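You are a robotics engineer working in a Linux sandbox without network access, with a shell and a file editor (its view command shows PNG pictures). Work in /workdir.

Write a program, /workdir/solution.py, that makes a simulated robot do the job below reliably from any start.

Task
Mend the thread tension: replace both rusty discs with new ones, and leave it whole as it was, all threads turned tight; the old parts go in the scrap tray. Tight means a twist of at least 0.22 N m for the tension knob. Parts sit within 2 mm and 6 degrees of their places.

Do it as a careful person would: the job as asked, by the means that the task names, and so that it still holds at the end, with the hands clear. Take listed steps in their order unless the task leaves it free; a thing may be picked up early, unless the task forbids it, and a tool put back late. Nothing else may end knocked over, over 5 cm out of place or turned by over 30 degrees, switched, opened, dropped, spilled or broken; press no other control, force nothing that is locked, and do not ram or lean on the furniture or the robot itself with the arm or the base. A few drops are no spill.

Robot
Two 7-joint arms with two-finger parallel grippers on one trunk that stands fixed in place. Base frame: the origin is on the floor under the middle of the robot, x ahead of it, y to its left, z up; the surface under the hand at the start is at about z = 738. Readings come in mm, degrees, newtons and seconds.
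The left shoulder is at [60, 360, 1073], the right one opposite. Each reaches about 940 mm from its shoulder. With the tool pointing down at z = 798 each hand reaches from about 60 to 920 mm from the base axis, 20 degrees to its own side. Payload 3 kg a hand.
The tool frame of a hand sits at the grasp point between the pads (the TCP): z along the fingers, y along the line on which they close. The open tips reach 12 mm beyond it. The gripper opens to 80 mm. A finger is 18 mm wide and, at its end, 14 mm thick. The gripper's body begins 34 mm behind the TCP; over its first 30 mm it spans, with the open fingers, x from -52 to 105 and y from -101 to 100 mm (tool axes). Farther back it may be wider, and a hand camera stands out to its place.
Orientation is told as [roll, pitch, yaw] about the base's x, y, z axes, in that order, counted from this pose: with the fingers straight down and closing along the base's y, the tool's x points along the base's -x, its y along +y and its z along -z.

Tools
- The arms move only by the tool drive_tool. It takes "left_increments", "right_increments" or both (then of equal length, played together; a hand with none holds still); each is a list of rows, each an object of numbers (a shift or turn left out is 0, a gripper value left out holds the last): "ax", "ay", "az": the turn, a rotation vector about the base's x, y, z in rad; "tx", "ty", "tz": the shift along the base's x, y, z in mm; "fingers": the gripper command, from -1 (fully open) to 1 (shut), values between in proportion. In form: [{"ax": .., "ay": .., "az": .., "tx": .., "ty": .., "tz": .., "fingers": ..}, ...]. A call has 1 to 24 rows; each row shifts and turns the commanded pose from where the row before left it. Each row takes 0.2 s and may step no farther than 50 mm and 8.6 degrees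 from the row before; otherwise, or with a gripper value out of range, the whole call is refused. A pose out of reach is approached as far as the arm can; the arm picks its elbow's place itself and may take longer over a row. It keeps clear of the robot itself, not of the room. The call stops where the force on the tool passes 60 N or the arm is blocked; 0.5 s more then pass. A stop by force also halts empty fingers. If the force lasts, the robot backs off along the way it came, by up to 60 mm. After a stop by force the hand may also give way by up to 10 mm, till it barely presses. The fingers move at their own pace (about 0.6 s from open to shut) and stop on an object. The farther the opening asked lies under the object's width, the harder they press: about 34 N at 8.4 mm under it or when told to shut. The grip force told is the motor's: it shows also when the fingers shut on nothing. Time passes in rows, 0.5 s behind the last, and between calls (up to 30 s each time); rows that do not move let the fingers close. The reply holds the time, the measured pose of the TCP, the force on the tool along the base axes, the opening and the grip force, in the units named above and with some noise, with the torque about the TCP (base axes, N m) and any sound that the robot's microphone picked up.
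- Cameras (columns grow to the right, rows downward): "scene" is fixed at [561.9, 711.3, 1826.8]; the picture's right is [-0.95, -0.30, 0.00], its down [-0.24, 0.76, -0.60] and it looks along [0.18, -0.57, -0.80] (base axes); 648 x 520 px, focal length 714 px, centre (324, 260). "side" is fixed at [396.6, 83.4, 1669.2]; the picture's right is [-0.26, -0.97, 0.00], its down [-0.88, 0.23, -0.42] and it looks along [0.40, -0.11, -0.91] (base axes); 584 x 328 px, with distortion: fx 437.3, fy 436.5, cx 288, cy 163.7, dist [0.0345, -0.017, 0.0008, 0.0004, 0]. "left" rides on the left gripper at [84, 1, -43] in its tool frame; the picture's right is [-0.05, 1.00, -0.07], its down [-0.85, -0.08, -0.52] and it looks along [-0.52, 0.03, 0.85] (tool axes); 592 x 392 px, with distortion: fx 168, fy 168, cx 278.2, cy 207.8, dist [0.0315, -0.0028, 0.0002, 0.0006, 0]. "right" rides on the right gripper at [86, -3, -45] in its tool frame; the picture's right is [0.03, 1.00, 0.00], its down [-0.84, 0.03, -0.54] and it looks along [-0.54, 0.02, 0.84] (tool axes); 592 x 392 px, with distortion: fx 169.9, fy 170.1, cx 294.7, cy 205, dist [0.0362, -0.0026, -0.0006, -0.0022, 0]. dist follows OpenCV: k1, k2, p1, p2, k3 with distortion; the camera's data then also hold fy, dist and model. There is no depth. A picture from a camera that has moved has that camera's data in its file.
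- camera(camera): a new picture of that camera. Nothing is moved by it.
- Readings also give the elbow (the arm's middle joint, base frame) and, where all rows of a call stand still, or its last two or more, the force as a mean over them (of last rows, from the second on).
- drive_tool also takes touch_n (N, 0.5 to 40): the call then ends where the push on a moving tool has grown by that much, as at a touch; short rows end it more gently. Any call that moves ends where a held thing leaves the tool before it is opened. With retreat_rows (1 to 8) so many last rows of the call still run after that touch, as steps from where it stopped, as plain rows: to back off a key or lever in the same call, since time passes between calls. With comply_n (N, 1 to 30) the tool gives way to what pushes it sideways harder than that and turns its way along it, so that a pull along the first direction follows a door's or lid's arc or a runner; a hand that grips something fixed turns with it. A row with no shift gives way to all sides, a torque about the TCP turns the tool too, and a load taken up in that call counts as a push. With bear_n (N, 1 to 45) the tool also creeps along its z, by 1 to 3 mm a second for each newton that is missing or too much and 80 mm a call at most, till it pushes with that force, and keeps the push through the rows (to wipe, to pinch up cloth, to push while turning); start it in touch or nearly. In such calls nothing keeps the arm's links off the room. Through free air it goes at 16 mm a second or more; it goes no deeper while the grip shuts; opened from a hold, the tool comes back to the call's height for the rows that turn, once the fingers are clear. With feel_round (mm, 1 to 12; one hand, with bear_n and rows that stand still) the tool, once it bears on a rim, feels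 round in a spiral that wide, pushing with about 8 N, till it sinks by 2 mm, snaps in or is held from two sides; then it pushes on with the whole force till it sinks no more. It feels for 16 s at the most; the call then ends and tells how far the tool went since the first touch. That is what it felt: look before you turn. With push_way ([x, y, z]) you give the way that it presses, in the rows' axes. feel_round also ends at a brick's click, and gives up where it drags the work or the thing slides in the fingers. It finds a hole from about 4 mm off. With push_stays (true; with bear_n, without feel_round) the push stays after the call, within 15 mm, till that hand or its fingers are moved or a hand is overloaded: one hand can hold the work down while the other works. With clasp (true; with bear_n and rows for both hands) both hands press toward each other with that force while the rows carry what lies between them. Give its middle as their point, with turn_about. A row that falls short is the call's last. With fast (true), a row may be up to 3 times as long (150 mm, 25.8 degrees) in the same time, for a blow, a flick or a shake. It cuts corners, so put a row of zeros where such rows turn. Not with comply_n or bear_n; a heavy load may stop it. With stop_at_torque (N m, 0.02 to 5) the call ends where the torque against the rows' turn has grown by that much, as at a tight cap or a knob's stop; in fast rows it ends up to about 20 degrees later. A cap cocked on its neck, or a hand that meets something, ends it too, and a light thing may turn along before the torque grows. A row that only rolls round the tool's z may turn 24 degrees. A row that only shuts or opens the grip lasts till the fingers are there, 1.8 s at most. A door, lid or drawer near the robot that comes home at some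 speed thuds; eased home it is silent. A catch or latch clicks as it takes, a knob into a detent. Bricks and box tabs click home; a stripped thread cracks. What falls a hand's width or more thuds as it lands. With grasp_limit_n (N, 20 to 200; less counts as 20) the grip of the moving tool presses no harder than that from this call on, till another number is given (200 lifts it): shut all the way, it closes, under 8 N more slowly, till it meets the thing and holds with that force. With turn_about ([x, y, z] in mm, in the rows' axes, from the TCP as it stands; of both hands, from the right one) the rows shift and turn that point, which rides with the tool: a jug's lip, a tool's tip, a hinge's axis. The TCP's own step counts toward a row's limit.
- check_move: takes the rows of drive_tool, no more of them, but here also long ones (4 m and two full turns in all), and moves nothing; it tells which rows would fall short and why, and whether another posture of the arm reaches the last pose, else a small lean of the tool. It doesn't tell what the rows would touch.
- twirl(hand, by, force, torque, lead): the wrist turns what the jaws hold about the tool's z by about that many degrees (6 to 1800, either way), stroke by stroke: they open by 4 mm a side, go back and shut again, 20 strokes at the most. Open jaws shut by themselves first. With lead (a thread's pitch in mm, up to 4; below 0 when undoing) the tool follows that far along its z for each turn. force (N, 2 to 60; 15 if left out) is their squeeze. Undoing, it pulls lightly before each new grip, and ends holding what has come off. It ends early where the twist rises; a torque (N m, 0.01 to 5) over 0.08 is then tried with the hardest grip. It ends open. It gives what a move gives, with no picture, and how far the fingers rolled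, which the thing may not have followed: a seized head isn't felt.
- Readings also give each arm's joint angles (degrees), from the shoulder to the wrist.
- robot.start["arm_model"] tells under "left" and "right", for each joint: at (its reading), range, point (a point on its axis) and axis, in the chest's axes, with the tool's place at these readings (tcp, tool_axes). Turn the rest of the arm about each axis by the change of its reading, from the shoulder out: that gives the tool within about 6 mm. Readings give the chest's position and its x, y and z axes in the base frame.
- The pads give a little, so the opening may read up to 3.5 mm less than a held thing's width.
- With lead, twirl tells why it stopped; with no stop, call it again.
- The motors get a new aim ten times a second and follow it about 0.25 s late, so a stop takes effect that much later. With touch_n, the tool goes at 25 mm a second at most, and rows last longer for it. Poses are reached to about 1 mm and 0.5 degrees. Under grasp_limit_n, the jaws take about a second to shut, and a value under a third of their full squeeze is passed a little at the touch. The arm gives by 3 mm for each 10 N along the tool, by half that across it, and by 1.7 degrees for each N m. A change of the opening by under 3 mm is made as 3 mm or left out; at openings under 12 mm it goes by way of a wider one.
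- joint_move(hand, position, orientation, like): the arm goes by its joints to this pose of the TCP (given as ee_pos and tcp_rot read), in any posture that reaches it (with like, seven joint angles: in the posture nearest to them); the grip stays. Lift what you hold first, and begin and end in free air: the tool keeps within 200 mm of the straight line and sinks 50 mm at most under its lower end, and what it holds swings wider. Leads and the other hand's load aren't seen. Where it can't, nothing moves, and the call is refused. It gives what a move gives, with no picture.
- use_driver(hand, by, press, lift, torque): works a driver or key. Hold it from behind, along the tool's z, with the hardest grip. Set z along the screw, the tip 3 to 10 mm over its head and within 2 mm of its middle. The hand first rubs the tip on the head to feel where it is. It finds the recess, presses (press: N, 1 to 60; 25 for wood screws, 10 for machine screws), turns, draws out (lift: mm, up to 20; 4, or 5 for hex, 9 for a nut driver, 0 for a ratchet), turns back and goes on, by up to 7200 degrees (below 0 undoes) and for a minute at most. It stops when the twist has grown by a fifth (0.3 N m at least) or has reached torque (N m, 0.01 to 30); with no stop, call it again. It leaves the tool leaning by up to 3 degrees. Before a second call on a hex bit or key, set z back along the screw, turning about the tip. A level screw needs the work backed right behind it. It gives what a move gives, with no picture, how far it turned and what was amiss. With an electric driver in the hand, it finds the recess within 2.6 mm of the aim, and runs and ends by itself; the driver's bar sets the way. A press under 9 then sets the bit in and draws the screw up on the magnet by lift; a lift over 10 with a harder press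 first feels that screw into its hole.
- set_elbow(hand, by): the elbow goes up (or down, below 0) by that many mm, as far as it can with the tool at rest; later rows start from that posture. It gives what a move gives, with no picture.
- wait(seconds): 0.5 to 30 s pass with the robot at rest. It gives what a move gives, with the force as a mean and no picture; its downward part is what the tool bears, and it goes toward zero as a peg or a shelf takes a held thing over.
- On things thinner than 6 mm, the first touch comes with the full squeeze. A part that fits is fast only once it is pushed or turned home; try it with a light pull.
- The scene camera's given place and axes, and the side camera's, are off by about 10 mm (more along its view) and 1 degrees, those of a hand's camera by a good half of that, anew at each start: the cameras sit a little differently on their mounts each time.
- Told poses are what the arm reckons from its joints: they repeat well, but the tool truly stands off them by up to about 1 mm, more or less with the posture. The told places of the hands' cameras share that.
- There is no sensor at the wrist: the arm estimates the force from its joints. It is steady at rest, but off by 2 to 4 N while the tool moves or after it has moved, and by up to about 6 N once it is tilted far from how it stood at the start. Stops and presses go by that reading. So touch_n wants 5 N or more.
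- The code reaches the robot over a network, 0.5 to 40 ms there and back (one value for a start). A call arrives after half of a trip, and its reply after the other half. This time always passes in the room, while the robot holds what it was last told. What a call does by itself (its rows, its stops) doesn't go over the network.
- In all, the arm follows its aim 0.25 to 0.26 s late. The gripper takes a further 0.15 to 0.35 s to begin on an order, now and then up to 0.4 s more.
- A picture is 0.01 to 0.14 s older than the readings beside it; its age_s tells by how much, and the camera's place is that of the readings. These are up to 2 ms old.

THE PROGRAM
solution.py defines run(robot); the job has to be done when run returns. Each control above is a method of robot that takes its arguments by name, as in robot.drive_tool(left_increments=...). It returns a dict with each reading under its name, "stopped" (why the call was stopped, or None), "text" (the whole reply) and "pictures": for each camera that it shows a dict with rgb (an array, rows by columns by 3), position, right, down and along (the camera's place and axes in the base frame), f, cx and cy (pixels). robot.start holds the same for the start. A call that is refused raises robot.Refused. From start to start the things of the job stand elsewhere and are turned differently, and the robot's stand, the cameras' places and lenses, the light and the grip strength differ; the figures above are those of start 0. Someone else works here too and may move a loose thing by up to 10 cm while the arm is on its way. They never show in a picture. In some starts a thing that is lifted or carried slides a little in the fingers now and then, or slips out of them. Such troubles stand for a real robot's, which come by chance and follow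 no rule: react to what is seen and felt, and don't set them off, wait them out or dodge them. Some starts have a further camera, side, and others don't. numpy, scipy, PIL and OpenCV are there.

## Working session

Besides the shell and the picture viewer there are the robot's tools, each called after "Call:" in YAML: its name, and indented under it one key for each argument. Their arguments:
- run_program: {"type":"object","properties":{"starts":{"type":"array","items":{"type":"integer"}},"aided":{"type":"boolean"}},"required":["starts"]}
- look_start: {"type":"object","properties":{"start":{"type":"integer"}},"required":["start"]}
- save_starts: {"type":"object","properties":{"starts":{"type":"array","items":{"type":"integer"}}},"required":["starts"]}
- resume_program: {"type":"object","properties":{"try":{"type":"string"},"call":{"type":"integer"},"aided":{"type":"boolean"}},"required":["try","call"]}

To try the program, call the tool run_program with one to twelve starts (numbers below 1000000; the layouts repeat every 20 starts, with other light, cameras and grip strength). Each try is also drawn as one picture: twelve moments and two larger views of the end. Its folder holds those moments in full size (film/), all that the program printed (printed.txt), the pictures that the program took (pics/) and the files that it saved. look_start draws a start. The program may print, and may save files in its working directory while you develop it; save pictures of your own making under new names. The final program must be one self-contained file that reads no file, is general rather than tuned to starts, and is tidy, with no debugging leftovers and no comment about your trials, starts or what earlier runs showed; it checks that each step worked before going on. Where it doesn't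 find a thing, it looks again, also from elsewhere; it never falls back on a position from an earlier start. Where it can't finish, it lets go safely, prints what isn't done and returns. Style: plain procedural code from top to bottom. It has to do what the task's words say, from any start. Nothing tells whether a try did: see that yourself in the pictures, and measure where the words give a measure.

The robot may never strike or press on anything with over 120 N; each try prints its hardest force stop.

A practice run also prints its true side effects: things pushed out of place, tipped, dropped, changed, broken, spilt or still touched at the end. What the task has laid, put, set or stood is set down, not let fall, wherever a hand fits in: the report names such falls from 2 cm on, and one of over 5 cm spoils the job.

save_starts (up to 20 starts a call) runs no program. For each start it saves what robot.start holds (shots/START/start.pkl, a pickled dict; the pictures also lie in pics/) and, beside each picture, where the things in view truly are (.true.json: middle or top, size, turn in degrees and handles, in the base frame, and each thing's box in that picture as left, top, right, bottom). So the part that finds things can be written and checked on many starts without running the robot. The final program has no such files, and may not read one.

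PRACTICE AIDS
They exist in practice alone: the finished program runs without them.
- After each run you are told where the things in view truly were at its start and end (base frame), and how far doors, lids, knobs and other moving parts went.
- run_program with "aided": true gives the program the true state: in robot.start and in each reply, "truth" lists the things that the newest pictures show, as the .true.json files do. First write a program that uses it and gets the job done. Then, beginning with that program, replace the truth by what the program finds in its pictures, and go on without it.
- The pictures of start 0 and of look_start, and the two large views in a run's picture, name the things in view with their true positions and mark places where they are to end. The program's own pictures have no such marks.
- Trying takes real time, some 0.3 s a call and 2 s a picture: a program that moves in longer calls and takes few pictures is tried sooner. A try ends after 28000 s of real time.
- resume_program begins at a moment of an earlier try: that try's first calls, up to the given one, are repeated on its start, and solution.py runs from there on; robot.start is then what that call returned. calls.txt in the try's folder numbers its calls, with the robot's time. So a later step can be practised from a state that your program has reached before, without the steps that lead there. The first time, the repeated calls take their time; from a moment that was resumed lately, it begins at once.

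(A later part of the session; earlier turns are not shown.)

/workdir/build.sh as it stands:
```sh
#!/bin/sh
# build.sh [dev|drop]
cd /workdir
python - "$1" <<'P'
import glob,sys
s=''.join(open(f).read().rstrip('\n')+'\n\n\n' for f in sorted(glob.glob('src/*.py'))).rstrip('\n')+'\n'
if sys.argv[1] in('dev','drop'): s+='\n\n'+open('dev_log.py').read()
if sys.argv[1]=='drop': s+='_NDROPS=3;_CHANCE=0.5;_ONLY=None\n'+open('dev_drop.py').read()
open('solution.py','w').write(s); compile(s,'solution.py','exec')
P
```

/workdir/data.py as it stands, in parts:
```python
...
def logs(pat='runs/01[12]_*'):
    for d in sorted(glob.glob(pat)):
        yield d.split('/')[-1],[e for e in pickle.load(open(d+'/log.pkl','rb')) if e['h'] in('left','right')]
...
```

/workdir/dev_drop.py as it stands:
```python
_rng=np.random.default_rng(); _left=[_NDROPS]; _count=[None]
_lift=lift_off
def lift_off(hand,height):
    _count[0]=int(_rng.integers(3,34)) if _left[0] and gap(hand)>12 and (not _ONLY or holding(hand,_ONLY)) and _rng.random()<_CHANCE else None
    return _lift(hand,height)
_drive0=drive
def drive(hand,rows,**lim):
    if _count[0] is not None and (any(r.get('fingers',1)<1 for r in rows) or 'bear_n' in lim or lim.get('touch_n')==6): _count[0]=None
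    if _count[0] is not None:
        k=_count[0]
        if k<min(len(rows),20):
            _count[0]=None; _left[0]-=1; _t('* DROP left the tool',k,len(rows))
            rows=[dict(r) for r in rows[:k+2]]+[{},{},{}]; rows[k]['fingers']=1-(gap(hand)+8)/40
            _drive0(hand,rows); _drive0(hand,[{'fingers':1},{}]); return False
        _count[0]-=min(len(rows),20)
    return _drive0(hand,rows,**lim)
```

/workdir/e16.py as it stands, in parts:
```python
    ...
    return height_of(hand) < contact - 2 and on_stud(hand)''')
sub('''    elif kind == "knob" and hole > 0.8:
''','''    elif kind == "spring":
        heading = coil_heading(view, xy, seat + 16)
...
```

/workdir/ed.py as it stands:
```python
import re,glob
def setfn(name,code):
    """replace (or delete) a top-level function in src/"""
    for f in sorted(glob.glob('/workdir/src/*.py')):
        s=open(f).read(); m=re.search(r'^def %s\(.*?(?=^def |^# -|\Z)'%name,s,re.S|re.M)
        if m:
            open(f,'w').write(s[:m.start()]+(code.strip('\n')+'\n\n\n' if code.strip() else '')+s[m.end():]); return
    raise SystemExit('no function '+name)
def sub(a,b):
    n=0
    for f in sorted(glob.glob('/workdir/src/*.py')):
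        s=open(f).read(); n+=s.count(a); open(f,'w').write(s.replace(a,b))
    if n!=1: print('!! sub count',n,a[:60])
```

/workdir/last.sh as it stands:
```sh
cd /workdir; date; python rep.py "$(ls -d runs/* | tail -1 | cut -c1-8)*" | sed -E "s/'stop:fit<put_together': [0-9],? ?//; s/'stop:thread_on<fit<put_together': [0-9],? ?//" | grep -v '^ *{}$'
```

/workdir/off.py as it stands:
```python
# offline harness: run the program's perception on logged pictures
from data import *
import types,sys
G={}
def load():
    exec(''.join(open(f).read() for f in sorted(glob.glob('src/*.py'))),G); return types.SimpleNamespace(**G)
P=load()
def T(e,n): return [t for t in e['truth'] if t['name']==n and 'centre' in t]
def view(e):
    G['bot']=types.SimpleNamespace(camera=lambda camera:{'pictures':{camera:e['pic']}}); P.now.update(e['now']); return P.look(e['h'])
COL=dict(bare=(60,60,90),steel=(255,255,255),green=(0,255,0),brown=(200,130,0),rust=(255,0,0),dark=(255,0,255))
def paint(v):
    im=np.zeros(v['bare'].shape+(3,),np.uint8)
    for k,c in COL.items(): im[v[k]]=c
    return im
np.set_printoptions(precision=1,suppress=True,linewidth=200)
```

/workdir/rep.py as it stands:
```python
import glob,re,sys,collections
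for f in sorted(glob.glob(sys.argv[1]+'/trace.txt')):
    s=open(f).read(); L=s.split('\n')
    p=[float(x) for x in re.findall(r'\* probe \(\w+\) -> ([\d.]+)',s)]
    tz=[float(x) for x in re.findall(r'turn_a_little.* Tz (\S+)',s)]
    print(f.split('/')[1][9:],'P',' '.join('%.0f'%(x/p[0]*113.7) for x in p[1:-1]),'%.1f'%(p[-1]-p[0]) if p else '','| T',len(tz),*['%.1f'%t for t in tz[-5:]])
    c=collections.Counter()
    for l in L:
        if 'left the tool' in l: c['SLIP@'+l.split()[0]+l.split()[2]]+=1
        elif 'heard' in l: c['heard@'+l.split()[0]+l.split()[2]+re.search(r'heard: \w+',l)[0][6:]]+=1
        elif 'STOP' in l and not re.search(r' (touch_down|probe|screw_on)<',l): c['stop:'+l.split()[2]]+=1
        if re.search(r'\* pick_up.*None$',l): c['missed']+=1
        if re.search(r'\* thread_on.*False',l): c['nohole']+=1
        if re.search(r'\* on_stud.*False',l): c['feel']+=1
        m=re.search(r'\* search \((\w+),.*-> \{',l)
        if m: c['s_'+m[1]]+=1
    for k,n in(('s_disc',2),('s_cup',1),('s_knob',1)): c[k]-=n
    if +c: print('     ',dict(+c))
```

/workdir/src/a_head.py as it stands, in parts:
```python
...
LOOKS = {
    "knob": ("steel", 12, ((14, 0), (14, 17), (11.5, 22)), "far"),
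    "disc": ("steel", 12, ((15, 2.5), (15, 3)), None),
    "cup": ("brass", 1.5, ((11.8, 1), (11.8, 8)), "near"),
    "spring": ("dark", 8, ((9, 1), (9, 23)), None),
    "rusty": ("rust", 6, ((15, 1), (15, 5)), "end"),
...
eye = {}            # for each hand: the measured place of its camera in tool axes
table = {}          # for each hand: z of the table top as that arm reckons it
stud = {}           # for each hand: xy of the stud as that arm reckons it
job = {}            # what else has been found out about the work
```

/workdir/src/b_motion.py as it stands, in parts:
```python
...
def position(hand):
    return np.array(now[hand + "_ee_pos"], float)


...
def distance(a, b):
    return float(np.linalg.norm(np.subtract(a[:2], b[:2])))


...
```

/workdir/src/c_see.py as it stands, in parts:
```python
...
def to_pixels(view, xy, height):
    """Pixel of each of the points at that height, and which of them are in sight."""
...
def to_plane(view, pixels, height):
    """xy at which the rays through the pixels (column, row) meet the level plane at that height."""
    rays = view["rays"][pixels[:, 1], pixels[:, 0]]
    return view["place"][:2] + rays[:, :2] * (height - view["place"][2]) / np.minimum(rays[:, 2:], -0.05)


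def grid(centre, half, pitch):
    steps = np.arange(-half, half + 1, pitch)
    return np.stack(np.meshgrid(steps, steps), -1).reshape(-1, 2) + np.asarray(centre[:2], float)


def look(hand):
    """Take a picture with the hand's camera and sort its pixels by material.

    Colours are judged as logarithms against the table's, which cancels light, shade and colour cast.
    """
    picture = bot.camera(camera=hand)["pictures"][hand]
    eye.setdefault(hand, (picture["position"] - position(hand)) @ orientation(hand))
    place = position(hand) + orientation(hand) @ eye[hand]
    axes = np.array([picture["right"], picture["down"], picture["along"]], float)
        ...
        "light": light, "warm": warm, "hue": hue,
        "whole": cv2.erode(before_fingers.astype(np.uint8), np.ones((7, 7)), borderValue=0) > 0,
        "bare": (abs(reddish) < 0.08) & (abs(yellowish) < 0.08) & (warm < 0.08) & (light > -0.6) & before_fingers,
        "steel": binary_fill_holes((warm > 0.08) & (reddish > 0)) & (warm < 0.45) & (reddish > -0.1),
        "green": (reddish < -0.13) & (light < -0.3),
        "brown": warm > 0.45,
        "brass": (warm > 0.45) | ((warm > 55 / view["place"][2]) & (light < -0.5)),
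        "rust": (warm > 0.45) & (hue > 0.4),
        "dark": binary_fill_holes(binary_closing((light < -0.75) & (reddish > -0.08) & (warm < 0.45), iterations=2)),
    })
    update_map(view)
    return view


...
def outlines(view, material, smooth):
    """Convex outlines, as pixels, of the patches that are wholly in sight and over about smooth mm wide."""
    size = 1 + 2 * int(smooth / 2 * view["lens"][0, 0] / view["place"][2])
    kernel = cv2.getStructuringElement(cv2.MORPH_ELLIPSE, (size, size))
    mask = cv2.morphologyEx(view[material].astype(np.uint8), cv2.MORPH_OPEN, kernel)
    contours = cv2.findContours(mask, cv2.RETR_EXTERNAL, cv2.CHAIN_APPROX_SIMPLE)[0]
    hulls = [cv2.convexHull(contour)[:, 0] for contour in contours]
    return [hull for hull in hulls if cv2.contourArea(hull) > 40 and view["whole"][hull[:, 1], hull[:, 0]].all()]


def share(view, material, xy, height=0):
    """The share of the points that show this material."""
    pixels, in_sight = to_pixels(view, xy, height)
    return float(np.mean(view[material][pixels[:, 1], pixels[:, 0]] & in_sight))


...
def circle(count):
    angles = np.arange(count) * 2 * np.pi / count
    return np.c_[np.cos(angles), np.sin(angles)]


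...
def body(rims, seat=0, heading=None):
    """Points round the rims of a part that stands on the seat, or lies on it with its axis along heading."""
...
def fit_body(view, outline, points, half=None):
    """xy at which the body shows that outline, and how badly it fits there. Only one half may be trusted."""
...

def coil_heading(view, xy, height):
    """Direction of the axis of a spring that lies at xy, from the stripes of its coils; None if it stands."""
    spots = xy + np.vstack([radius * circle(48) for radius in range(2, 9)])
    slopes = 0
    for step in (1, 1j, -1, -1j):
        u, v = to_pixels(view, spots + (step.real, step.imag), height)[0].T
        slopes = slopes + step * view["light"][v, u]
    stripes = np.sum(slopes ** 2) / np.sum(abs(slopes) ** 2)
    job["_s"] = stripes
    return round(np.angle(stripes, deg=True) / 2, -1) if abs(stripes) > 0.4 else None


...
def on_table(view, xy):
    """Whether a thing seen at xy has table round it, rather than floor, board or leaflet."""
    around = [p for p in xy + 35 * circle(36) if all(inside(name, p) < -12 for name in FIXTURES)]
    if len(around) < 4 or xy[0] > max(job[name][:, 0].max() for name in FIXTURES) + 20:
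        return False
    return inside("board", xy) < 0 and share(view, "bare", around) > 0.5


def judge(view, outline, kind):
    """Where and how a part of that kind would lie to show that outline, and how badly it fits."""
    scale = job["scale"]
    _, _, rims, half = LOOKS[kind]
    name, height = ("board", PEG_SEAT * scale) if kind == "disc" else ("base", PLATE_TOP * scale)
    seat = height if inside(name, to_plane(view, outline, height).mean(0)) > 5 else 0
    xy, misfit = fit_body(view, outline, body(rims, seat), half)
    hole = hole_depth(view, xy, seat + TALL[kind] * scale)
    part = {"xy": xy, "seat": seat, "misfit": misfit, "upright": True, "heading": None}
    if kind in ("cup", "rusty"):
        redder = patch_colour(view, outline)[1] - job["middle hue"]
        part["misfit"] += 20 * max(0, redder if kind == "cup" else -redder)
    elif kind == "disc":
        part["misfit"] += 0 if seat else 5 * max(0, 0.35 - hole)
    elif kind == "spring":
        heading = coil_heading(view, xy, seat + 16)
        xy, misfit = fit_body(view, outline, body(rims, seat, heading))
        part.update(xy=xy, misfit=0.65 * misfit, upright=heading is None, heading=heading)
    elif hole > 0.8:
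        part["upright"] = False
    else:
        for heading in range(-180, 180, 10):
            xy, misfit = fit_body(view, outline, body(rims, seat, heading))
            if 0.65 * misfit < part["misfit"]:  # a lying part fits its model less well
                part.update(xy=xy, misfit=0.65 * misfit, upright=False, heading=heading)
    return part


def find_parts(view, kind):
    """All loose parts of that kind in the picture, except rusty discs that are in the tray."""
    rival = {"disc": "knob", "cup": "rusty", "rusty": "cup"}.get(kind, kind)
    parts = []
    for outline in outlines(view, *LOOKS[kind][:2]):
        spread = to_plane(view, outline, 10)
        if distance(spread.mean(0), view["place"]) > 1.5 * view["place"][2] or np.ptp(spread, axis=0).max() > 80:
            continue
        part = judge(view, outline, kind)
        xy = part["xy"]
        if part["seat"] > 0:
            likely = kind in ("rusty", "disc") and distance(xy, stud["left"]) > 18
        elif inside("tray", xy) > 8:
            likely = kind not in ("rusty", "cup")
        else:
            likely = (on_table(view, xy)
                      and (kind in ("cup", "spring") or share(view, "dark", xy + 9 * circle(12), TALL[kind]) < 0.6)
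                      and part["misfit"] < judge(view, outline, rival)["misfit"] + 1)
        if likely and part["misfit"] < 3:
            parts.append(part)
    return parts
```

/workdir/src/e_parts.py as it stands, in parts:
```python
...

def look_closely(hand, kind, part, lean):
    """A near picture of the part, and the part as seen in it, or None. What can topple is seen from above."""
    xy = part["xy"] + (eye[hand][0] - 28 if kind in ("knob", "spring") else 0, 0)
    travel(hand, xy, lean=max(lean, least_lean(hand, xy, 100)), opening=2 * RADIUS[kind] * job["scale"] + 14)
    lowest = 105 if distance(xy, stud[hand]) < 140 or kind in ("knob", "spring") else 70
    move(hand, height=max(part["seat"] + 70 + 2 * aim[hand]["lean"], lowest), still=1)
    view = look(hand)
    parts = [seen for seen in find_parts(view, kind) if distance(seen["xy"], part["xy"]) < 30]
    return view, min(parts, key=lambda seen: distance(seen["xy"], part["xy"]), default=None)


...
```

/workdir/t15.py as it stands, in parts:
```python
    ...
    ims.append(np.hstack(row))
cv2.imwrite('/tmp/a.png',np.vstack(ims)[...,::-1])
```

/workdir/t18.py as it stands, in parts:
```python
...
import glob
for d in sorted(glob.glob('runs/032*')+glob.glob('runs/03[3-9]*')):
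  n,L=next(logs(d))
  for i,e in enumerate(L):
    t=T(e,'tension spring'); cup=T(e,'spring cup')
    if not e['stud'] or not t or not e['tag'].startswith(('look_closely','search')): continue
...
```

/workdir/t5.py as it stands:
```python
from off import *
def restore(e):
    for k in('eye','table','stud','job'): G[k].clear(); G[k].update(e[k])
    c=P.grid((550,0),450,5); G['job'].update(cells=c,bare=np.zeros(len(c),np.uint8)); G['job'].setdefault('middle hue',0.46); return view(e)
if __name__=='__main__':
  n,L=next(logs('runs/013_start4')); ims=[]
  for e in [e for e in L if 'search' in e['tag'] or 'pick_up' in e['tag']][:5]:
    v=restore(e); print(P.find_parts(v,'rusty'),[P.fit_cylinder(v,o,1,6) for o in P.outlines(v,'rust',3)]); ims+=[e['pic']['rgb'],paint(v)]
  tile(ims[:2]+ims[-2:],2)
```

```bash
cd /workdir && cat > t19.py <<'EOF'
from t5 import *
import glob
ims=[]
for d in sorted(glob.glob('runs/032*')):
  n,L=next(logs(d))
  for i,e in enumerate(L):
    t=T(e,'tension spring'); cup=T(e,'spring cup')
    if not e['stud'] or not t or not e['tag'].startswith(('look_closely','search')): continue
    c=np.array(t[0]['centre'][:2]); v=restore(e)
    if P.distance(c,P.stud['left'])<8 or (cup and P.distance(c,cup[0]['centre'])<8): continue
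    close=e['tag'].startswith('look_closely') and P.distance(c+(P.eye[e['h']][0]-28,0),P.position(e['h']))<12
    r=P.distance(c,v['place'])/v['place'][2]
    if close:
        sp=P.grid(c,20,1); u,w=P.to_pixels(v,sp,12)[0].T
        W=np.maximum(cv2.GaussianBlur(v['light'],(0,0),2)-v['light']-0.03,0)[w,u]
        m=W@sp/W.sum(); z=(sp-m)@(1,1j); s=W@z**2/(W@abs(z)**2)
        print(n,i,t[0]['tilt'],m-c,'%.2f %d'%(abs(s),np.angle(s,deg=True)/2))
    elif r<1.2 and not [f for f in P.find_parts(v,'spring') if P.distance(f['xy'],c)<15]:
        (u,w),=P.to_pixels(v,[c],10)[0]
        O=[o for o in P.outlines(v,'dark',8) if P.distance(P.to_plane(v,o,10).mean(0),c)<20]
        txt='%s %d '%(n[-3:],i)+('-' if not O else '%.1f %d'%(min(P.fit_body(v,O[0],P.body(P.LOOKS['spring'][2],0,a))[1] for a in range(0,180,20))*.65,P.on_table(v,c)))
        a=np.pad(e['pic']['rgb'],((30,30),(30,30),(0,0)))[w:w+60,u:u+60]; b=np.pad(v['dark'],30)[w:w+60,u:u+60]
        im=cv2.resize(a,None,fx=2,fy=2); cv2.drawContours(im,cv2.findContours(cv2.resize(b.astype(np.uint8),None,fx=2,fy=2),1,1)[0],-1,(255,0,255)); cv2.putText(im,txt,(2,12),0,.4,(255,255,0)); ims.append(im)
while len(ims)%9: ims.append(ims[0]*0)
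cv2.imwrite('/tmp/a.png',np.vstack([np.hstack(ims[i:i+9]) for i in range(0,len(ims),9)])[...,::-1])
EOF
python t19.py
```

```text
032_start205 27 90 [0.8 0. ] 0.40 10
032_start208 32 90 [-0.2  1.5] 0.35 6
032_start212 28 90 [-0.2 -1.7] 0.37 -70
032_start212 31 180 [1.3 0.5] 0.26 15
032_start212 36 90 [-0.8  0.6] 0.44 -65
032_start212 40 0 [-0.   0.4] 0.11 40
032_start214 29 90 [-1.6  0.4] 0.42 -85
032_start214 31 90 [-0.5 -0.6] 0.34 7
032_start214 33 90 [ 0.3 -0.8] 0.36 -19
```

View /tmp/a.png

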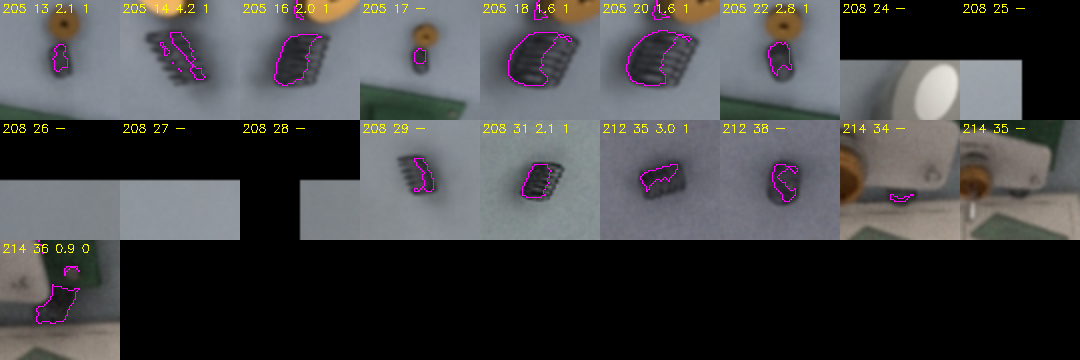

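```bash
cd /workdir && cat > e17.py <<'EOF'
from ed import *
setfn('coil_heading','')
sub('''    elif kind == "spring":
        heading = coil_heading(view, xy, seat + 16)
        xy, misfit = fit_body(view, outline, body(rims, seat, heading))
        part.update(xy=xy, misfit=0.65 * misfit, upright=heading is None, heading=heading)
    elif hole > 0.8:
''','''    elif kind == "knob" and hole > 0.8:
''')
EOF
python e17.py; cat > t20.py <<'EOF'
from t5 import *
import glob,pickle,itertools
D=[]
for d in sorted(glob.glob('runs/032*')+glob.glob('runs/020*')):
  n,L=next(logs(d))
  for i,e in enumerate(L):
    t=T(e,'tension spring'); cup=T(e,'spring cup')
    if not e['stud'] or not t or not e['tag'].startswith(('look_closely','search')): continue
    c=np.array(t[0]['centre'][:2]);
    if P.distance(c,e['stud']['left'])<80 or (cup and P.distance(c,cup[0]['centre'])<35): continue
    v=restore(e)
    close=e['tag'].startswith('look_closely') and P.distance(c+(P.eye[e['h']][0]-28,0),P.position(e['h']))<12
    if P.distance(c,v['place'])>1.3*v['place'][2] or not P.to_pixels(v,c+20*P.circle(8),10)[1].all(): continue
    D.append((v,c,t[0]['tilt'],close,P.job['scale']))
def disk(v,mm):
    s=1+2*int(mm/2*v['lens'][0,0]/v['place'][2]); return cv2.getStructuringElement(cv2.MORPH_ELLIPSE,(s,s))
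for fill,frac in itertools.product((4,6),(0.5,0.6,0.7)):
    cl=[];far=[]
    for v,c,tilt,close,sc in D:
        P.job['scale']=sc
        solid=cv2.morphologyEx(v['light'],cv2.MORPH_OPEN,disk(v,fill)); dep=cv2.morphologyEx(solid,cv2.MORPH_BLACKHAT,disk(v,32))
        v['wire']=dep>np.maximum(0.25,frac*cv2.dilate(cv2.blur(dep,disk(v,14).shape),disk(v,32)))
        O=[o for o in P.outlines(v,'wire',8) if P.distance(P.to_plane(v,o,10).mean(0),c)<15]
        if not O: (cl if close else far).append(9); continue
        r=P.LOOKS['spring'][2]; up=P.fit_body(v,O[0],P.body(r))[1]; ly,a=min((P.fit_body(v,O[0],P.body(r,0,a))[1],a) for a in range(-90,90,10))
        if close: cl.append('%d:%.1f/%.1f@%d'%(tilt,up,ly,a))
        else: far.append(min(up,ly))
    print(fill,frac,*cl,'\n    ',np.sort(far))
EOF
python t20.py
```

```text
4 0.5 90:2.1/0.8@20 90:2.3/0.9@0 90:2.6/1.2@-60 180:0.6/2.4@10 90:2.6/1.4@-80 0:0.6/2.8@10 90:2.9/1.5@80 90:1.8/1.0@10 90:1.8/1.0@0 
     [0.3 0.5 0.7 0.7 0.7 0.8 0.8 1.  1.1 1.1 1.2 1.2 1.5 1.5 1.5 1.8 1.9 2.6 9.  9.  9. ]
4 0.6 90:2.0/0.9@20 90:2.1/1.1@0 90:2.4/1.3@-60 180:2.1/3.4@70 90:2.3/1.5@-60 0:1.6/3.4@50 90:2.6/1.7@80 90:1.7/1.2@10 90:1.9/1.2@0 
     [0.8 0.9 0.9 0.9 0.9 1.  1.  1.2 1.2 1.2 1.5 1.6 1.6 1.7 1.9 2.  2.4 2.8 7.4 9.  9. ]
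4 0.7 90:1.8/1.2@10 90:2.0/1.3@0 90:1.9/1.7@-60 180:2.6/3.7@70 90:2.2/1.5@-60 0:2.4/3.7@30 90:2.3/2.1@-90 90:1.4/1.4@10 90:1.5/1.6@-10 
     [1.  1.  1.2 1.2 1.3 1.3 1.4 1.4 1.5 1.6 1.6 1.7 1.7 1.9 2.4 2.5 2.9 3.  3.6 9.  9. ]
6 0.5 90:2.0/0.9@20 90:2.3/0.9@0 90:2.6/1.2@-60 180:0.6/2.5@10 90:2.5/1.4@-60 0:0.6/2.8@20 90:2.7/1.6@-90 90:1.8/0.9@10 90:1.9/1.0@0 
     [0.4 0.6 0.7 0.7 0.7 0.8 0.8 1.  1.1 1.2 1.2 1.2 1.4 1.5 1.5 1.8 1.9 2.6 9.  9.  9. ]
6 0.6 90:1.8/0.9@10 90:2.1/1.1@0 90:2.3/1.3@-60 180:2.0/3.3@10 90:2.3/1.5@-60 0:1.6/3.4@20 90:2.4/1.8@80 90:1.7/1.2@10 90:1.7/1.3@0 
     [0.8 0.8 0.8 0.9 0.9 1.  1.  1.1 1.2 1.2 1.5 1.6 1.6 1.7 1.9 1.9 2.4 2.8 7.4 9.  9. ]
6 0.7 90:1.8/1.2@10 90:1.9/1.3@0 90:1.8/1.8@-60 180:2.6/3.7@70 90:2.0/1.8@-70 0:2.4/3.7@30 90:2.3/2.1@80 90:1.4/1.5@10 90:0.9/1.9@-10 
     [0.9 1.  1.1 1.1 1.2 1.3 1.3 1.3 1.3 1.5 1.6 1.7 1.7 1.9 2.4 2.5 3.1 3.6 4.1 9.  9. ]
```

```bash
cd /workdir && cat > e18.py <<'EOF'
from ed import *
sub('''def look(hand):''','''def brush(view, width):
    """A round kernel that is as wide in the picture as that many mm on the table."""
    size = 1 + 2 * int(width / 2 * view["lens"][0, 0] / view["place"][2])
    return cv2.getStructuringElement(cv2.MORPH_ELLIPSE, (size, size))


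def coils(view, light):
    """Small dark things with their gaps filled, cut out at half of their contrast to what is round them."""
    solid = cv2.morphologyEx(light, cv2.MORPH_OPEN, brush(view, 5))
    depth = cv2.morphologyEx(solid, cv2.MORPH_BLACKHAT, brush(view, 32))
    deepest = cv2.dilate(cv2.blur(depth, brush(view, 14).shape), brush(view, 32))
    return (depth > deepest / 2) & (deepest > 0.4)


def look(hand):''')
sub('''    size = 1 + 2 * int(smooth / 2 * view["lens"][0, 0] / view["place"][2])
    kernel = cv2.getStructuringElement(cv2.MORPH_ELLIPSE, (size, size))
    mask = cv2.morphologyEx(view[material].astype(np.uint8), cv2.MORPH_OPEN, kernel)
''','''    mask = cv2.morphologyEx(view[material].astype(np.uint8), cv2.MORPH_OPEN, brush(view, smooth))
''')
sub('''iterations=2)),
''','''iterations=2)),
        "coils": coils(view, light) & (reddish > -0.1) & (warm < 0.45),
''')
sub('"spring": ("dark", 8,','"spring": ("coils", 8,')
sub('''        if part["seat"] > 0:
            likely = kind in''','''        if kind == "spring" and share(view, "dark", grid(xy, 6, 2), 12) < 0.2:
            continue
        if part["seat"] > 0:
            likely = kind in''')
EOF
python e18.py; cat > t21.py <<'EOF'
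from t5 import *
import glob,collections,time
C=collections.Counter(); t0=time.time(); k=0
for d in sorted(glob.glob('runs/032*')+glob.glob('runs/020*')):
  n,L=next(logs(d))
  for i,e in enumerate(L):
    t=T(e,'tension spring'); cup=T(e,'spring cup')
    if not e['stud'] or not e['tag'].startswith(('look_closely','search')): continue
    v=restore(e); F=P.find_parts(v,'spring'); k+=1
    c=np.array(t[0]['centre'][:2]) if t else np.zeros(2)
    for f in F:
        if P.distance(f['xy'],c)>15:
            o=min((x for x in e['truth'] if 'centre' in x),key=lambda x:P.distance(x['centre'],f['xy']))
            C['FP',o['name'],int(P.distance(o['centre'],f['xy'])/20)*20,round(f['misfit']),e['tag'][:4]]+=1
    if not t or P.distance(c,e['stud']['left'])<80 or (cup and P.distance(c,cup[0]['centre'])<35): continue
    if P.distance(c,v['place'])>1.3*v['place'][2] or not P.to_pixels(v,c+20*P.circle(8),10)[1].all(): continue
    close=e['tag'].startswith('look_closely') and P.distance(c+(P.eye[e['h']][0]-28,0),P.position(e['h']))<12
    F=[f for f in F if P.distance(f['xy'],c)<15]
    C['close' if close else 'far',bool(F),bool(close and F and F[0]['upright']==(t[0]['tilt']!=90))]+=1
for x in sorted(C,key=str): print(x,C[x])
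print(k,(time.time()-t0)/k)
EOF
python t21.py
```

```text
Traceback (most recent call last):
  File "/workdir/t21.py", line 13, in <module>
    o=min((x for x in e['truth'] if 'centre' in x),key=lambda x:P.distance(x['centre'],f['xy']))
ValueError: min() iterable argument is empty
```

```bash
cd /workdir && sed -i "s/key=lambda x:P.distance(x\['centre'\],f\['xy'\]))/key=lambda x:P.distance(x['centre'],f['xy']),default=dict(name='none',centre=f['xy']))/" t21.py; python t21.py
```

```text
('FP', 'none', 0, 0, 'look') 5
('FP', 'none', 0, 0, 'sear') 2
('FP', 'none', 0, 1, 'look') 1
('FP', 'none', 0, 1, 'sear') 6
('FP', 'none', 0, 2, 'sear') 3
('FP', 'none', 0, 3, 'sear') 1
('FP', 'rusty disc', 60, 3, 'look') 1
('FP', 'rusty disc', 60, 3, 'sear') 1
('FP', 'spring cup', 0, 1, 'look') 1
('FP', 'spring cup', 0, 1, 'sear') 1
('FP', 'spring cup', 20, 1, 'sear') 1
('FP', 'tension knob', 0, 2, 'sear') 4
('FP', 'tension spring', 0, 3, 'sear') 1
('close', True, True) 9
('far', False, False) 2
('far', True, False) 19
360 0.10691361228624979
```

```bash
cd /workdir && python - <<'EOF'
from t5 import *
import glob
for d in sorted(glob.glob('runs/032*')+glob.glob('runs/020*')):
  n,L=next(logs(d))
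  for i,e in enumerate(L):
    if not e['stud'] or not e['tag'].startswith(('look_closely','search')) or [x for x in e['truth'] if 'centre' in x]: continue
    v=restore(e)
    for f in P.find_parts(v,'spring'): print(n[-8:],i,f['xy'].astype(int),end='; ')
EOF
./build.sh; awk 'length>120' solution.py; wc -l solution.py; ./build.sh dev; cp -r src src_033
```

```text
_start55 10 [443 -72]; _start55 12 [576 -14]; _start55 12 [449 -84]; _start55 13 [579 -32]; _start55 14 [446 -67]; _start55 19 [449 -71]; _start55 20 [453 -71]; _start59 20 [ 587 -117]; start205 29 [ 493 -189]; start205 30 [ 490 -189]; start208 34 [519 -74]; start208 35 [520 -73]; start209 25 [593 157]; start209 26 [594 157]; start209 27 [593 158]; start209 28 [593 157]; start212 32 [ 499 -219]; start212 33 [ 495 -219]; 999 solution.py
```

Call:
run_program:
  starts: [103,104,105,106,107,108,109,110,111,112,113,114]

```text
start 103: the program ran to its end; ended at 738 s after 455 calls; force stops 0; side effects: none; picture: runs/033_start103/film.png
truly, at the start (base frame, mm): tension disc middle [697.0, -162.0, 759.0], turned -56.0 degrees; tension disc middle [747.0, -215.0, 759.0], turned -63.0 degrees; spring cup middle [728.0, 58.0, 811.0], turned -79.0 degrees; tension spring middle [728.0, 58.0, 824.0], turned -79.0 degrees; tension knob middle [728.0, 58.0, 849.0], turned -79.0 degrees; rusty disc middle [728.0, 58.0, 800.0], turned -79.0 degrees; rusty disc middle [728.0, 58.0, 804.0], turned -79.0 degrees; scrap tray top [590.0, 205.0, 740.0], turned -74.0 degrees; scrap tray middle [590.0, 205.0, 747.0], turned -74.0 degrees; peg board middle [722.0, -189.0, 750.0], turned -47.0 degrees
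truly, at the end (base frame, mm): tension disc middle [728.0, 58.0, 800.0], turned -56.0 degrees; tension disc middle [729.0, 58.0, 804.0], turned -64.0 degrees; spring cup middle [729.0, 58.0, 811.0], turned -76.0 degrees; tension spring middle [729.0, 58.0, 824.0], turned -76.0 degrees; tension knob middle [728.0, 58.0, 850.0], turned -50.0 degrees; rusty disc middle [595.0, 204.0, 742.0], turned -79.0 degrees; rusty disc middle [595.0, 203.0, 746.0], turned -79.0 degrees; scrap tray top [591.0, 205.0, 740.0], turned -74.0 degrees; scrap tray middle [591.0, 205.0, 747.0], turned -74.0 degrees

start 104: the program ran to its end; ended at 711 s after 433 calls; force stops 0; side effects: none; picture: runs/033_start104/film.png
truly, at the start (base frame, mm): tension disc middle [784.0, -242.0, 768.0], turned 109.0 degrees; tension disc middle [785.0, -309.0, 768.0], turned -69.0 degrees; spring cup middle [786.0, -96.0, 816.0], turned -89.0 degrees; tension spring middle [786.0, -96.0, 828.0], turned -89.0 degrees; tension knob middle [786.0, -97.0, 853.0], turned 141.0 degrees; rusty disc middle [786.0, -97.0, 806.0], turned -89.0 degrees; rusty disc middle [786.0, -97.0, 810.0], turned -89.0 degrees; scrap tray top [765.0, 106.0, 750.0], turned -87.0 degrees; peg board middle [785.0, -275.0, 760.0], turned -88.0 degrees; scrap tray middle [765.0, 106.0, 758.0], turned -87.0 degrees
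truly, at the end (base frame, mm): tension disc middle [786.0, -96.0, 810.0], turned 108.0 degrees; tension disc middle [786.0, -97.0, 806.0], turned -70.0 degrees; spring cup middle [786.0, -97.0, 816.0], turned -89.0 degrees; tension spring middle [786.0, -97.0, 828.0], turned -89.0 degrees; tension knob middle [786.0, -96.0, 851.0], turned -137.0 degrees; rusty disc middle [757.0, 98.0, 752.0], turned -64.0 degrees; rusty disc middle [757.0, 98.0, 756.0], turned -64.0 degrees; scrap tray top [765.0, 106.0, 750.0], turned -88.0 degrees

start 105: the program ran to its end; ended at 634 s after 390 calls; force stops 0; side effects: none; picture: runs/033_start105/film.png
truly, at the start (base frame, mm): tension disc middle [640.0, -269.0, 767.0], turned -65.0 degrees; tension disc middle [636.0, -335.0, 767.0], turned 93.0 degrees; spring cup middle [668.0, -106.0, 814.0], turned -96.0 degrees; tension spring middle [668.0, -106.0, 826.0], turned -96.0 degrees; tension knob middle [668.0, -106.0, 849.0], turned 157.0 degrees; rusty disc middle [668.0, -106.0, 804.0], turned -96.0 degrees; rusty disc middle [668.0, -106.0, 808.0], turned -96.0 degrees; scrap tray top [633.0, 74.0, 750.0], turned -112.0 degrees; peg board middle [638.0, -302.0, 759.0], turned -93.0 degrees; scrap tray middle [633.0, 74.0, 759.0], turned -112.0 degrees
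truly, at the end (base frame, mm): tension disc middle [668.0, -105.0, 804.0], turned -65.0 degrees; tension disc middle [668.0, -105.0, 808.0], turned 93.0 degrees; spring cup middle [668.0, -105.0, 814.0], turned -97.0 degrees; tension spring middle [668.0, -105.0, 826.0], turned -96.0 degrees; tension knob middle [668.0, -106.0, 849.0], turned -121.0 degrees; rusty disc middle [636.0, 76.0, 752.0], turned -97.0 degrees; rusty disc middle [636.0, 76.0, 756.0], turned -96.0 degrees; scrap tray top [633.0, 75.0, 750.0], turned -112.0 degrees; peg board middle [638.0, -302.0, 759.0], turned -93.0 degrees

start 106: the program ran to its end; ended at 734 s after 455 calls; force stops 0; side effects: none; picture: runs/033_start106/film.png
truly, at the start (base frame, mm): tension disc middle [555.0, -174.0, 751.0], turned 129.0 degrees; tension disc middle [591.0, -229.0, 751.0], turned -61.0 degrees; spring cup middle [724.0, 13.0, 799.0], turned -101.0 degrees; tension spring middle [724.0, 13.0, 811.0], turned -101.0 degrees; tension knob middle [724.0, 13.0, 834.0], turned 4.0 degrees; rusty disc middle [724.0, 13.0, 793.0], turned -101.0 degrees; scrap tray top [763.0, 265.0, 734.0], turned -115.0 degrees; scrap tray middle [763.0, 265.0, 743.0], turned -115.0 degrees; peg board middle [573.0, -201.0, 744.0], turned -56.0 degrees; leaflet middle [918.0, -133.0, 873.0], turned -90.0 degrees
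truly, at the end (base frame, mm): tension disc middle [724.0, 13.0, 789.0], turned 128.0 degrees; tension disc middle [724.0, 12.0, 793.0], turned -61.0 degrees; spring cup middle [724.0, 12.0, 799.0], turned -109.0 degrees; tension spring middle [724.0, 12.0, 811.0], turned -107.0 degrees; tension knob middle [724.0, 13.0, 834.0], turned -133.0 degrees; rusty disc middle [767.0, 266.0, 736.0], turned -101.0 degrees; rusty disc middle [768.0, 266.0, 740.0], turned -102.0 degrees; scrap tray top [764.0, 266.0, 734.0], turned -115.0 degrees; peg board middle [573.0, -201.0, 744.0], turned -56.0 degrees

start 107: the program ran to its end; ended at 676 s after 406 calls; force stops 0; side effects: none; picture: runs/033_start107/film.png
truly, at the start (base frame, mm): tension disc middle [723.0, 149.0, 757.0], turned -58.0 degrees; tension disc middle [697.0, 216.0, 757.0], turned 120.0 degrees; spring cup middle [742.0, -100.0, 809.0], turned -91.0 degrees; tension spring middle [742.0, -100.0, 822.0], turned -91.0 degrees; tension knob middle [742.0, -100.0, 848.0], turned -118.0 degrees; rusty disc middle [742.0, -100.0, 802.0], turned -91.0 degrees; scrap tray top [626.0, -251.0, 738.0], turned 52.0 degrees; peg board middle [709.0, 182.0, 749.0], turned 111.0 degrees; scrap tray middle [626.0, -251.0, 747.0], turned 52.0 degrees
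truly, at the end (base frame, mm): tension disc middle [741.0, -100.0, 798.0], turned -58.0 degrees; tension disc middle [741.0, -100.0, 802.0], turned 121.0 degrees; spring cup middle [742.0, -100.0, 809.0], turned -92.0 degrees; tension spring middle [742.0, -100.0, 822.0], turned -92.0 degrees; tension knob middle [742.0, -100.0, 847.0], turned 177.0 degrees; rusty disc middle [629.0, -252.0, 740.0], turned -91.0 degrees; rusty disc middle [630.0, -252.0, 745.0], turned -91.0 degrees; scrap tray top [627.0, -249.0, 738.0], turned 51.0 degrees; scrap tray middle [627.0, -249.0, 747.0], turned 51.0 degrees

start 108: the program ran to its end; ended at 746 s after 450 calls; force stops 0; side effects: none; picture: runs/033_start108/film.png
truly, at the start (base frame, mm): tension disc middle [803.0, -116.0, 770.0], turned -132.0 degrees; tension disc middle [781.0, -186.0, 770.0], turned 68.0 degrees; spring cup middle [721.0, 28.0, 822.0], turned -79.0 degrees; tension spring middle [721.0, 28.0, 835.0], turned -79.0 degrees; tension knob middle [721.0, 28.0, 860.0], turned -79.0 degrees; rusty disc middle [721.0, 28.0, 811.0], turned -79.0 degrees; rusty disc middle [721.0, 28.0, 815.0], turned -79.0 degrees; scrap tray top [739.0, 283.0, 751.0], turned -56.0 degrees; scrap tray middle [739.0, 283.0, 759.0], turned -56.0 degrees
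truly, at the end (base frame, mm): tension disc middle [722.0, 28.0, 811.0], turned -133.0 degrees; tension disc middle [721.0, 28.0, 815.0], turned 68.0 degrees; spring cup middle [722.0, 28.0, 822.0], turned -77.0 degrees; tension spring middle [722.0, 28.0, 835.0], turned -77.0 degrees; tension knob middle [721.0, 28.0, 860.0], turned -46.0 degrees; rusty disc middle [743.0, 281.0, 753.0], turned -81.0 degrees; rusty disc middle [744.0, 281.0, 757.0], turned -81.0 degrees; scrap tray top [739.0, 283.0, 751.0], turned -56.0 degrees

start 109: the program ran to its end; ended at 698 s after 435 calls; force stops 0; side effects: none; picture: runs/033_start109/film.png
truly, at the start (base frame, mm): tension disc middle [654.0, 55.0, 761.0], turned 68.0 degrees; tension disc middle [628.0, -9.0, 761.0], turned 82.0 degrees; spring cup middle [714.0, 165.0, 810.0], turned -78.0 degrees; tension spring middle [714.0, 165.0, 823.0], turned -78.0 degrees; tension knob middle [714.0, 165.0, 847.0], turned -36.0 degrees; rusty disc middle [714.0, 165.0, 804.0], turned -78.0 degrees; scrap tray top [600.0, 322.0, 743.0], turned -104.0 degrees; scrap tray middle [600.0, 322.0, 751.0], turned -104.0 degrees; peg board middle [641.0, 23.0, 753.0], turned -111.0 degrees
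truly, at the end (base frame, mm): tension disc middle [715.0, 165.0, 804.0], turned 67.0 degrees; tension disc middle [715.0, 166.0, 800.0], turned 82.0 degrees; spring cup middle [714.0, 165.0, 810.0], turned -78.0 degrees; tension spring middle [715.0, 165.0, 822.0], turned -78.0 degrees; tension knob middle [714.0, 165.0, 846.0], turned -139.0 degrees; rusty disc middle [604.0, 321.0, 745.0], turned -78.0 degrees; rusty disc middle [604.0, 321.0, 749.0], turned -77.0 degrees; scrap tray top [601.0, 322.0, 743.0], turned -104.0 degrees; scrap tray middle [601.0, 322.0, 751.0], turned -104.0 degrees

start 110: the program ran to its end; ended at 666 s after 408 calls; force stops 0; side effects: none; picture: runs/033_start110/film.png
truly, at the start (base frame, mm): tension disc middle [824.0, -113.0, 771.0], turned -81.0 degrees; tension disc middle [826.0, -181.0, 771.0], turned -97.0 degrees; spring cup middle [748.0, 55.0, 821.0], turned -79.0 degrees; tension spring middle [748.0, 55.0, 833.0], turned -79.0 degrees; tension knob middle [748.0, 55.0, 858.0], turned 55.0 degrees; rusty disc middle [748.0, 55.0, 810.0], turned -79.0 degrees; rusty disc middle [748.0, 55.0, 814.0], turned -79.0 degrees; scrap tray top [654.0, 241.0, 753.0], turned -65.0 degrees; scrap tray middle [654.0, 241.0, 762.0], turned -65.0 degrees
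truly, at the end (base frame, mm): tension disc middle [748.0, 56.0, 810.0], turned -82.0 degrees; tension disc middle [748.0, 56.0, 814.0], turned -96.0 degrees; spring cup middle [748.0, 55.0, 821.0], turned -79.0 degrees; tension spring middle [748.0, 55.0, 833.0], turned -79.0 degrees; tension knob middle [748.0, 55.0, 857.0], turned -94.0 degrees; rusty disc middle [659.0, 240.0, 755.0], turned -79.0 degrees; rusty disc middle [661.0, 240.0, 759.0], turned -79.0 degrees; scrap tray top [655.0, 240.0, 753.0], turned -65.0 degrees; scrap tray middle [655.0, 240.0, 762.0], turned -65.0 degrees

start 111: the program ran to its end; ended at 736 s after 442 calls; force stops 0; side effects: none; picture: runs/033_start111/film.png
truly, at the start (base frame, mm): tension disc middle [792.0, -107.0, 761.0], turned 67.0 degrees; tension disc middle [773.0, -179.0, 761.0], turned 73.0 degrees; spring cup middle [783.0, 101.0, 814.0], turned -86.0 degrees; tension spring middle [783.0, 101.0, 828.0], turned -86.0 degrees; tension knob middle [783.0, 101.0, 854.0], turned -86.0 degrees; rusty disc middle [783.0, 101.0, 803.0], turned -86.0 degrees; rusty disc middle [783.0, 101.0, 807.0], turned -86.0 degrees; scrap tray top [652.0, 355.0, 741.0], turned -81.0 degrees; scrap tray middle [652.0, 355.0, 749.0], turned -81.0 degrees
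truly, at the end (base frame, mm): tension disc middle [783.0, 101.0, 803.0], turned 66.0 degrees; tension disc middle [783.0, 100.0, 807.0], turned 73.0 degrees; spring cup middle [783.0, 101.0, 814.0], turned -86.0 degrees; tension spring middle [783.0, 101.0, 828.0], turned -86.0 degrees; tension knob middle [783.0, 101.0, 854.0], turned -122.0 degrees; rusty disc middle [653.0, 355.0, 743.0], turned -84.0 degrees; rusty disc middle [655.0, 354.0, 747.0], turned -87.0 degrees; scrap tray top [653.0, 356.0, 741.0], turned -81.0 degrees; scrap tray middle [653.0, 356.0, 749.0], turned -81.0 degrees

start 112: the program ran to its end; ended at 685 s after 418 calls; force stops 0; side effects: none; picture: runs/033_start112/film.png
truly, at the start (base frame, mm): tension disc middle [582.0, -275.0, 756.0], turned -78.0 degrees; tension disc middle [610.0, -338.0, 756.0], turned 131.0 degrees; spring cup middle [659.0, -76.0, 805.0], turned -94.0 degrees; tension spring middle [659.0, -76.0, 817.0], turned -94.0 degrees; tension knob middle [659.0, -76.0, 842.0], turned -48.0 degrees; rusty disc middle [659.0, -76.0, 795.0], turned -94.0 degrees; rusty disc middle [659.0, -76.0, 799.0], turned -94.0 degrees; scrap tray top [610.0, 116.0, 738.0], turned -132.0 degrees; peg board middle [596.0, -306.0, 748.0], turned -66.0 degrees; scrap tray middle [610.0, 116.0, 746.0], turned -132.0 degrees
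truly, at the end (base frame, mm): tension disc middle [659.0, -76.0, 795.0], turned -78.0 degrees; tension disc middle [659.0, -76.0, 799.0], turned 131.0 degrees; spring cup middle [659.0, -77.0, 805.0], turned -95.0 degrees; tension spring middle [659.0, -77.0, 817.0], turned -95.0 degrees; tension knob middle [659.0, -76.0, 841.0], turned 161.0 degrees; rusty disc middle [616.0, 117.0, 740.0], turned -94.0 degrees; rusty disc middle [615.0, 117.0, 744.0], turned -94.0 degrees; scrap tray top [610.0, 116.0, 738.0], turned -132.0 degrees; peg board middle [596.0, -306.0, 748.0], turned -66.0 degrees

start 113: the program ran to its end; ended at 706 s after 428 calls; force stops 0; side effects: none; picture: runs/033_start113/film.png
truly, at the start (base frame, mm): tension disc middle [770.0, -170.0, 759.0], turned -79.0 degrees; tension disc middle [762.0, -237.0, 759.0], turned -99.0 degrees; spring cup middle [767.0, -58.0, 808.0], turned -92.0 degrees; tension spring middle [767.0, -58.0, 821.0], turned -92.0 degrees; tension knob middle [767.0, -58.0, 844.0], turned -92.0 degrees; rusty disc middle [767.0, -58.0, 798.0], turned -92.0 degrees; rusty disc middle [767.0, -58.0, 802.0], turned -92.0 degrees; scrap tray top [655.0, 173.0, 742.0], turned -65.0 degrees; scrap tray middle [655.0, 173.0, 750.0], turned -65.0 degrees; peg board middle [766.0, -204.0, 751.0], turned -97.0 degrees
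truly, at the end (base frame, mm): tension disc middle [768.0, -58.0, 798.0], turned -80.0 degrees; tension disc middle [768.0, -58.0, 802.0], turned -99.0 degrees; spring cup middle [768.0, -58.0, 808.0], turned -104.0 degrees; tension spring middle [768.0, -58.0, 821.0], turned -100.0 degrees; tension knob middle [767.0, -58.0, 844.0], turned -122.0 degrees; rusty disc middle [659.0, 171.0, 744.0], turned -91.0 degrees; rusty disc middle [658.0, 172.0, 747.0], turned -92.0 degrees; scrap tray top [655.0, 173.0, 742.0], turned -65.0 degrees

start 114: the program ran to its end; ended at 910 s after 572 calls; force stops 0; side effects: none; picture: runs/033_start114/film.png
truly, at the start (base frame, mm): tension disc middle [590.0, -239.0, 761.0], turned -129.0 degrees; tension disc middle [556.0, -301.0, 761.0], turned 86.0 degrees; spring cup middle [616.0, 23.0, 813.0], turned -89.0 degrees; tension spring middle [616.0, 23.0, 825.0], turned -89.0 degrees; tension knob middle [616.0, 23.0, 852.0], turned 58.0 degrees; rusty disc middle [616.0, 23.0, 802.0], turned -89.0 degrees; rusty disc middle [616.0, 23.0, 806.0], turned -89.0 degrees; scrap tray top [481.0, 229.0, 742.0], turned -58.0 degrees; scrap tray middle [481.0, 229.0, 751.0], turned -58.0 degrees; peg board middle [573.0, -270.0, 753.0], turned -118.0 degrees; leaflet middle [821.0, -75.0, 881.0], turned -81.0 degrees
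truly, at the end (base frame, mm): tension disc middle [616.0, 22.0, 806.0], turned -130.0 degrees; tension disc middle [616.0, 22.0, 802.0], turned 84.0 degrees; spring cup middle [616.0, 22.0, 812.0], turned -87.0 degrees; tension spring middle [616.0, 22.0, 825.0], turned -147.0 degrees; tension knob middle [616.0, 23.0, 850.0], turned -176.0 degrees; rusty disc middle [487.0, 229.0, 745.0], turned -90.0 degrees; rusty disc middle [487.0, 229.0, 749.0], turned -90.0 degrees; scrap tray top [481.0, 229.0, 742.0], turned -58.0 degrees; scrap tray middle [481.0, 229.0, 751.0], turned -58.0 degrees; peg board middle [573.0, -270.0, 753.0], turned -118.0 degrees
```

```bash
sh /workdir/last.sh | cut -c1-260
```

```text
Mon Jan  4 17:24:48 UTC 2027
103 P 92 64 56 60 64 92 119 -0.3 | T 30 0.2 -0.0 0.1 0.1 -0.1
104 P 90 63 55 59 63 90 118 -1.5 | T 16 0.3 0.1 0.2 0.6 0.5
      {'feel': 1, }
105 P 91 63 56 60 64 92 118 -0.4 | T 12 0.2 0.5 0.5 0.5 0.7
106 P 91 63 56 60 63 64 91 118 -0.3 | T 30 0.2 0.1 -0.1 0.1 0.5
      {'s_cup': 1, 'SLIP@447.3travel<carry<fit': 1, }
107 P 91 63 56 59 63 91 118 -1.1 | T 13 0.7 0.5 0.6 0.7 0.7
      {'feel': 1, }
108 P 92 64 56 60 64 92 119 0.2 | T 16 0.5 0.3 0.4 0.7 0.9
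109 P 91 63 56 60 63 91 118 -1.2 | T 17 0.6 0.4 1.0 0.6 0.9
110 P 91 63 56 59 63 91 117 -1.4 | T 13 0.5 0.7 0.5 0.7 0.9
111 P 92 64 56 60 64 92 119 0.1 | T 12 0.5 0.6 0.5 0.7 0.8
      {'feel': 1, }
112 P 91 63 56 60 63 91 119 -1.0 | T 17 0.6 0.5 0.4 0.7 0.8
113 P 92 64 56 60 64 92 119 0.1 | T 13 0.4 0.5 0.6 0.9 0.8
114 P 91 63 56 59 62 71 71 91 118 -2.1 | T 41 0.1 0.3 0.6 0.8 0.8
      {'SLIP@198.7set_down<set_aside<take_off_knob': 1, 'SLIP@237.6travel<carry<set_aside': 1, 's_spring': 3, 'SLIP@501.4travel<carry<fit': 1, 's_knob': 1, 'missed': 1}
```

```bash
cd /workdir && cat build.sh && ls && ls runs | tail -20 && ./build.sh && wc -l solution.py
```

```text
#!/bin/sh
# build.sh [dev|drop]
cd /workdir
python - "$1" <<'P'
import glob,sys
s=''.join(open(f).read().rstrip('\n')+'\n\n\n' for f in sorted(glob.glob('src/*.py'))).rstrip('\n')+'\n'
if sys.argv[1] in('dev','drop'): s+='\n\n'+open('dev_log.py').read()
if sys.argv[1]=='drop': s+='_NDROPS=3;_CHANCE=0.5;_ONLY=None\n'+open('dev_drop.py').read()
open('solution.py','w').write(s); compile(s,'solution.py','exec')
P
aided1.py
build.sh
c.sh
cams.pkl
cams.py
data.py
dev_drop.py
dev_gen.py
dev_log.py
dev_off.py
dev_tight.py
e1.py
e10.py
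e11.py
e12.py
e13.py
e14.py
e15.py
e16.py
e17.py
e18.py
e2.py
e3.py
e4.py
e5.py
e6.py
e7.py
e8.py
e9.py
ed.py
exp_a.py
last.sh
lib0.py
mont.py
off.py
pads.pkl
pics
rep.py
runs
shots
sol_023.py
sol_026.py
sol_029.py
solution.py
src
src_015
src_021
src_029
src_031
src_033
start0
t1.py
t10.py
t11.py
t12.py
t13.py
t14.py
t15.py
t16.py
t17.py
t18.py
t19.py
t2.py
t20.py
t21.py
t3.py
t4.py
t5.py
t6.py
t7.py
t8.py
t9.py
tq.py
truth.py
v1.py
v2.py
032_start203
032_start205
032_start208
032_start209
032_start212
032_start214
032_start215
032_start218
033_start103
033_start104
033_start105
033_start106
033_start107
033_start108
033_start109
033_start110
033_start111
033_start112
033_start113
033_start114
999 solution.py
```

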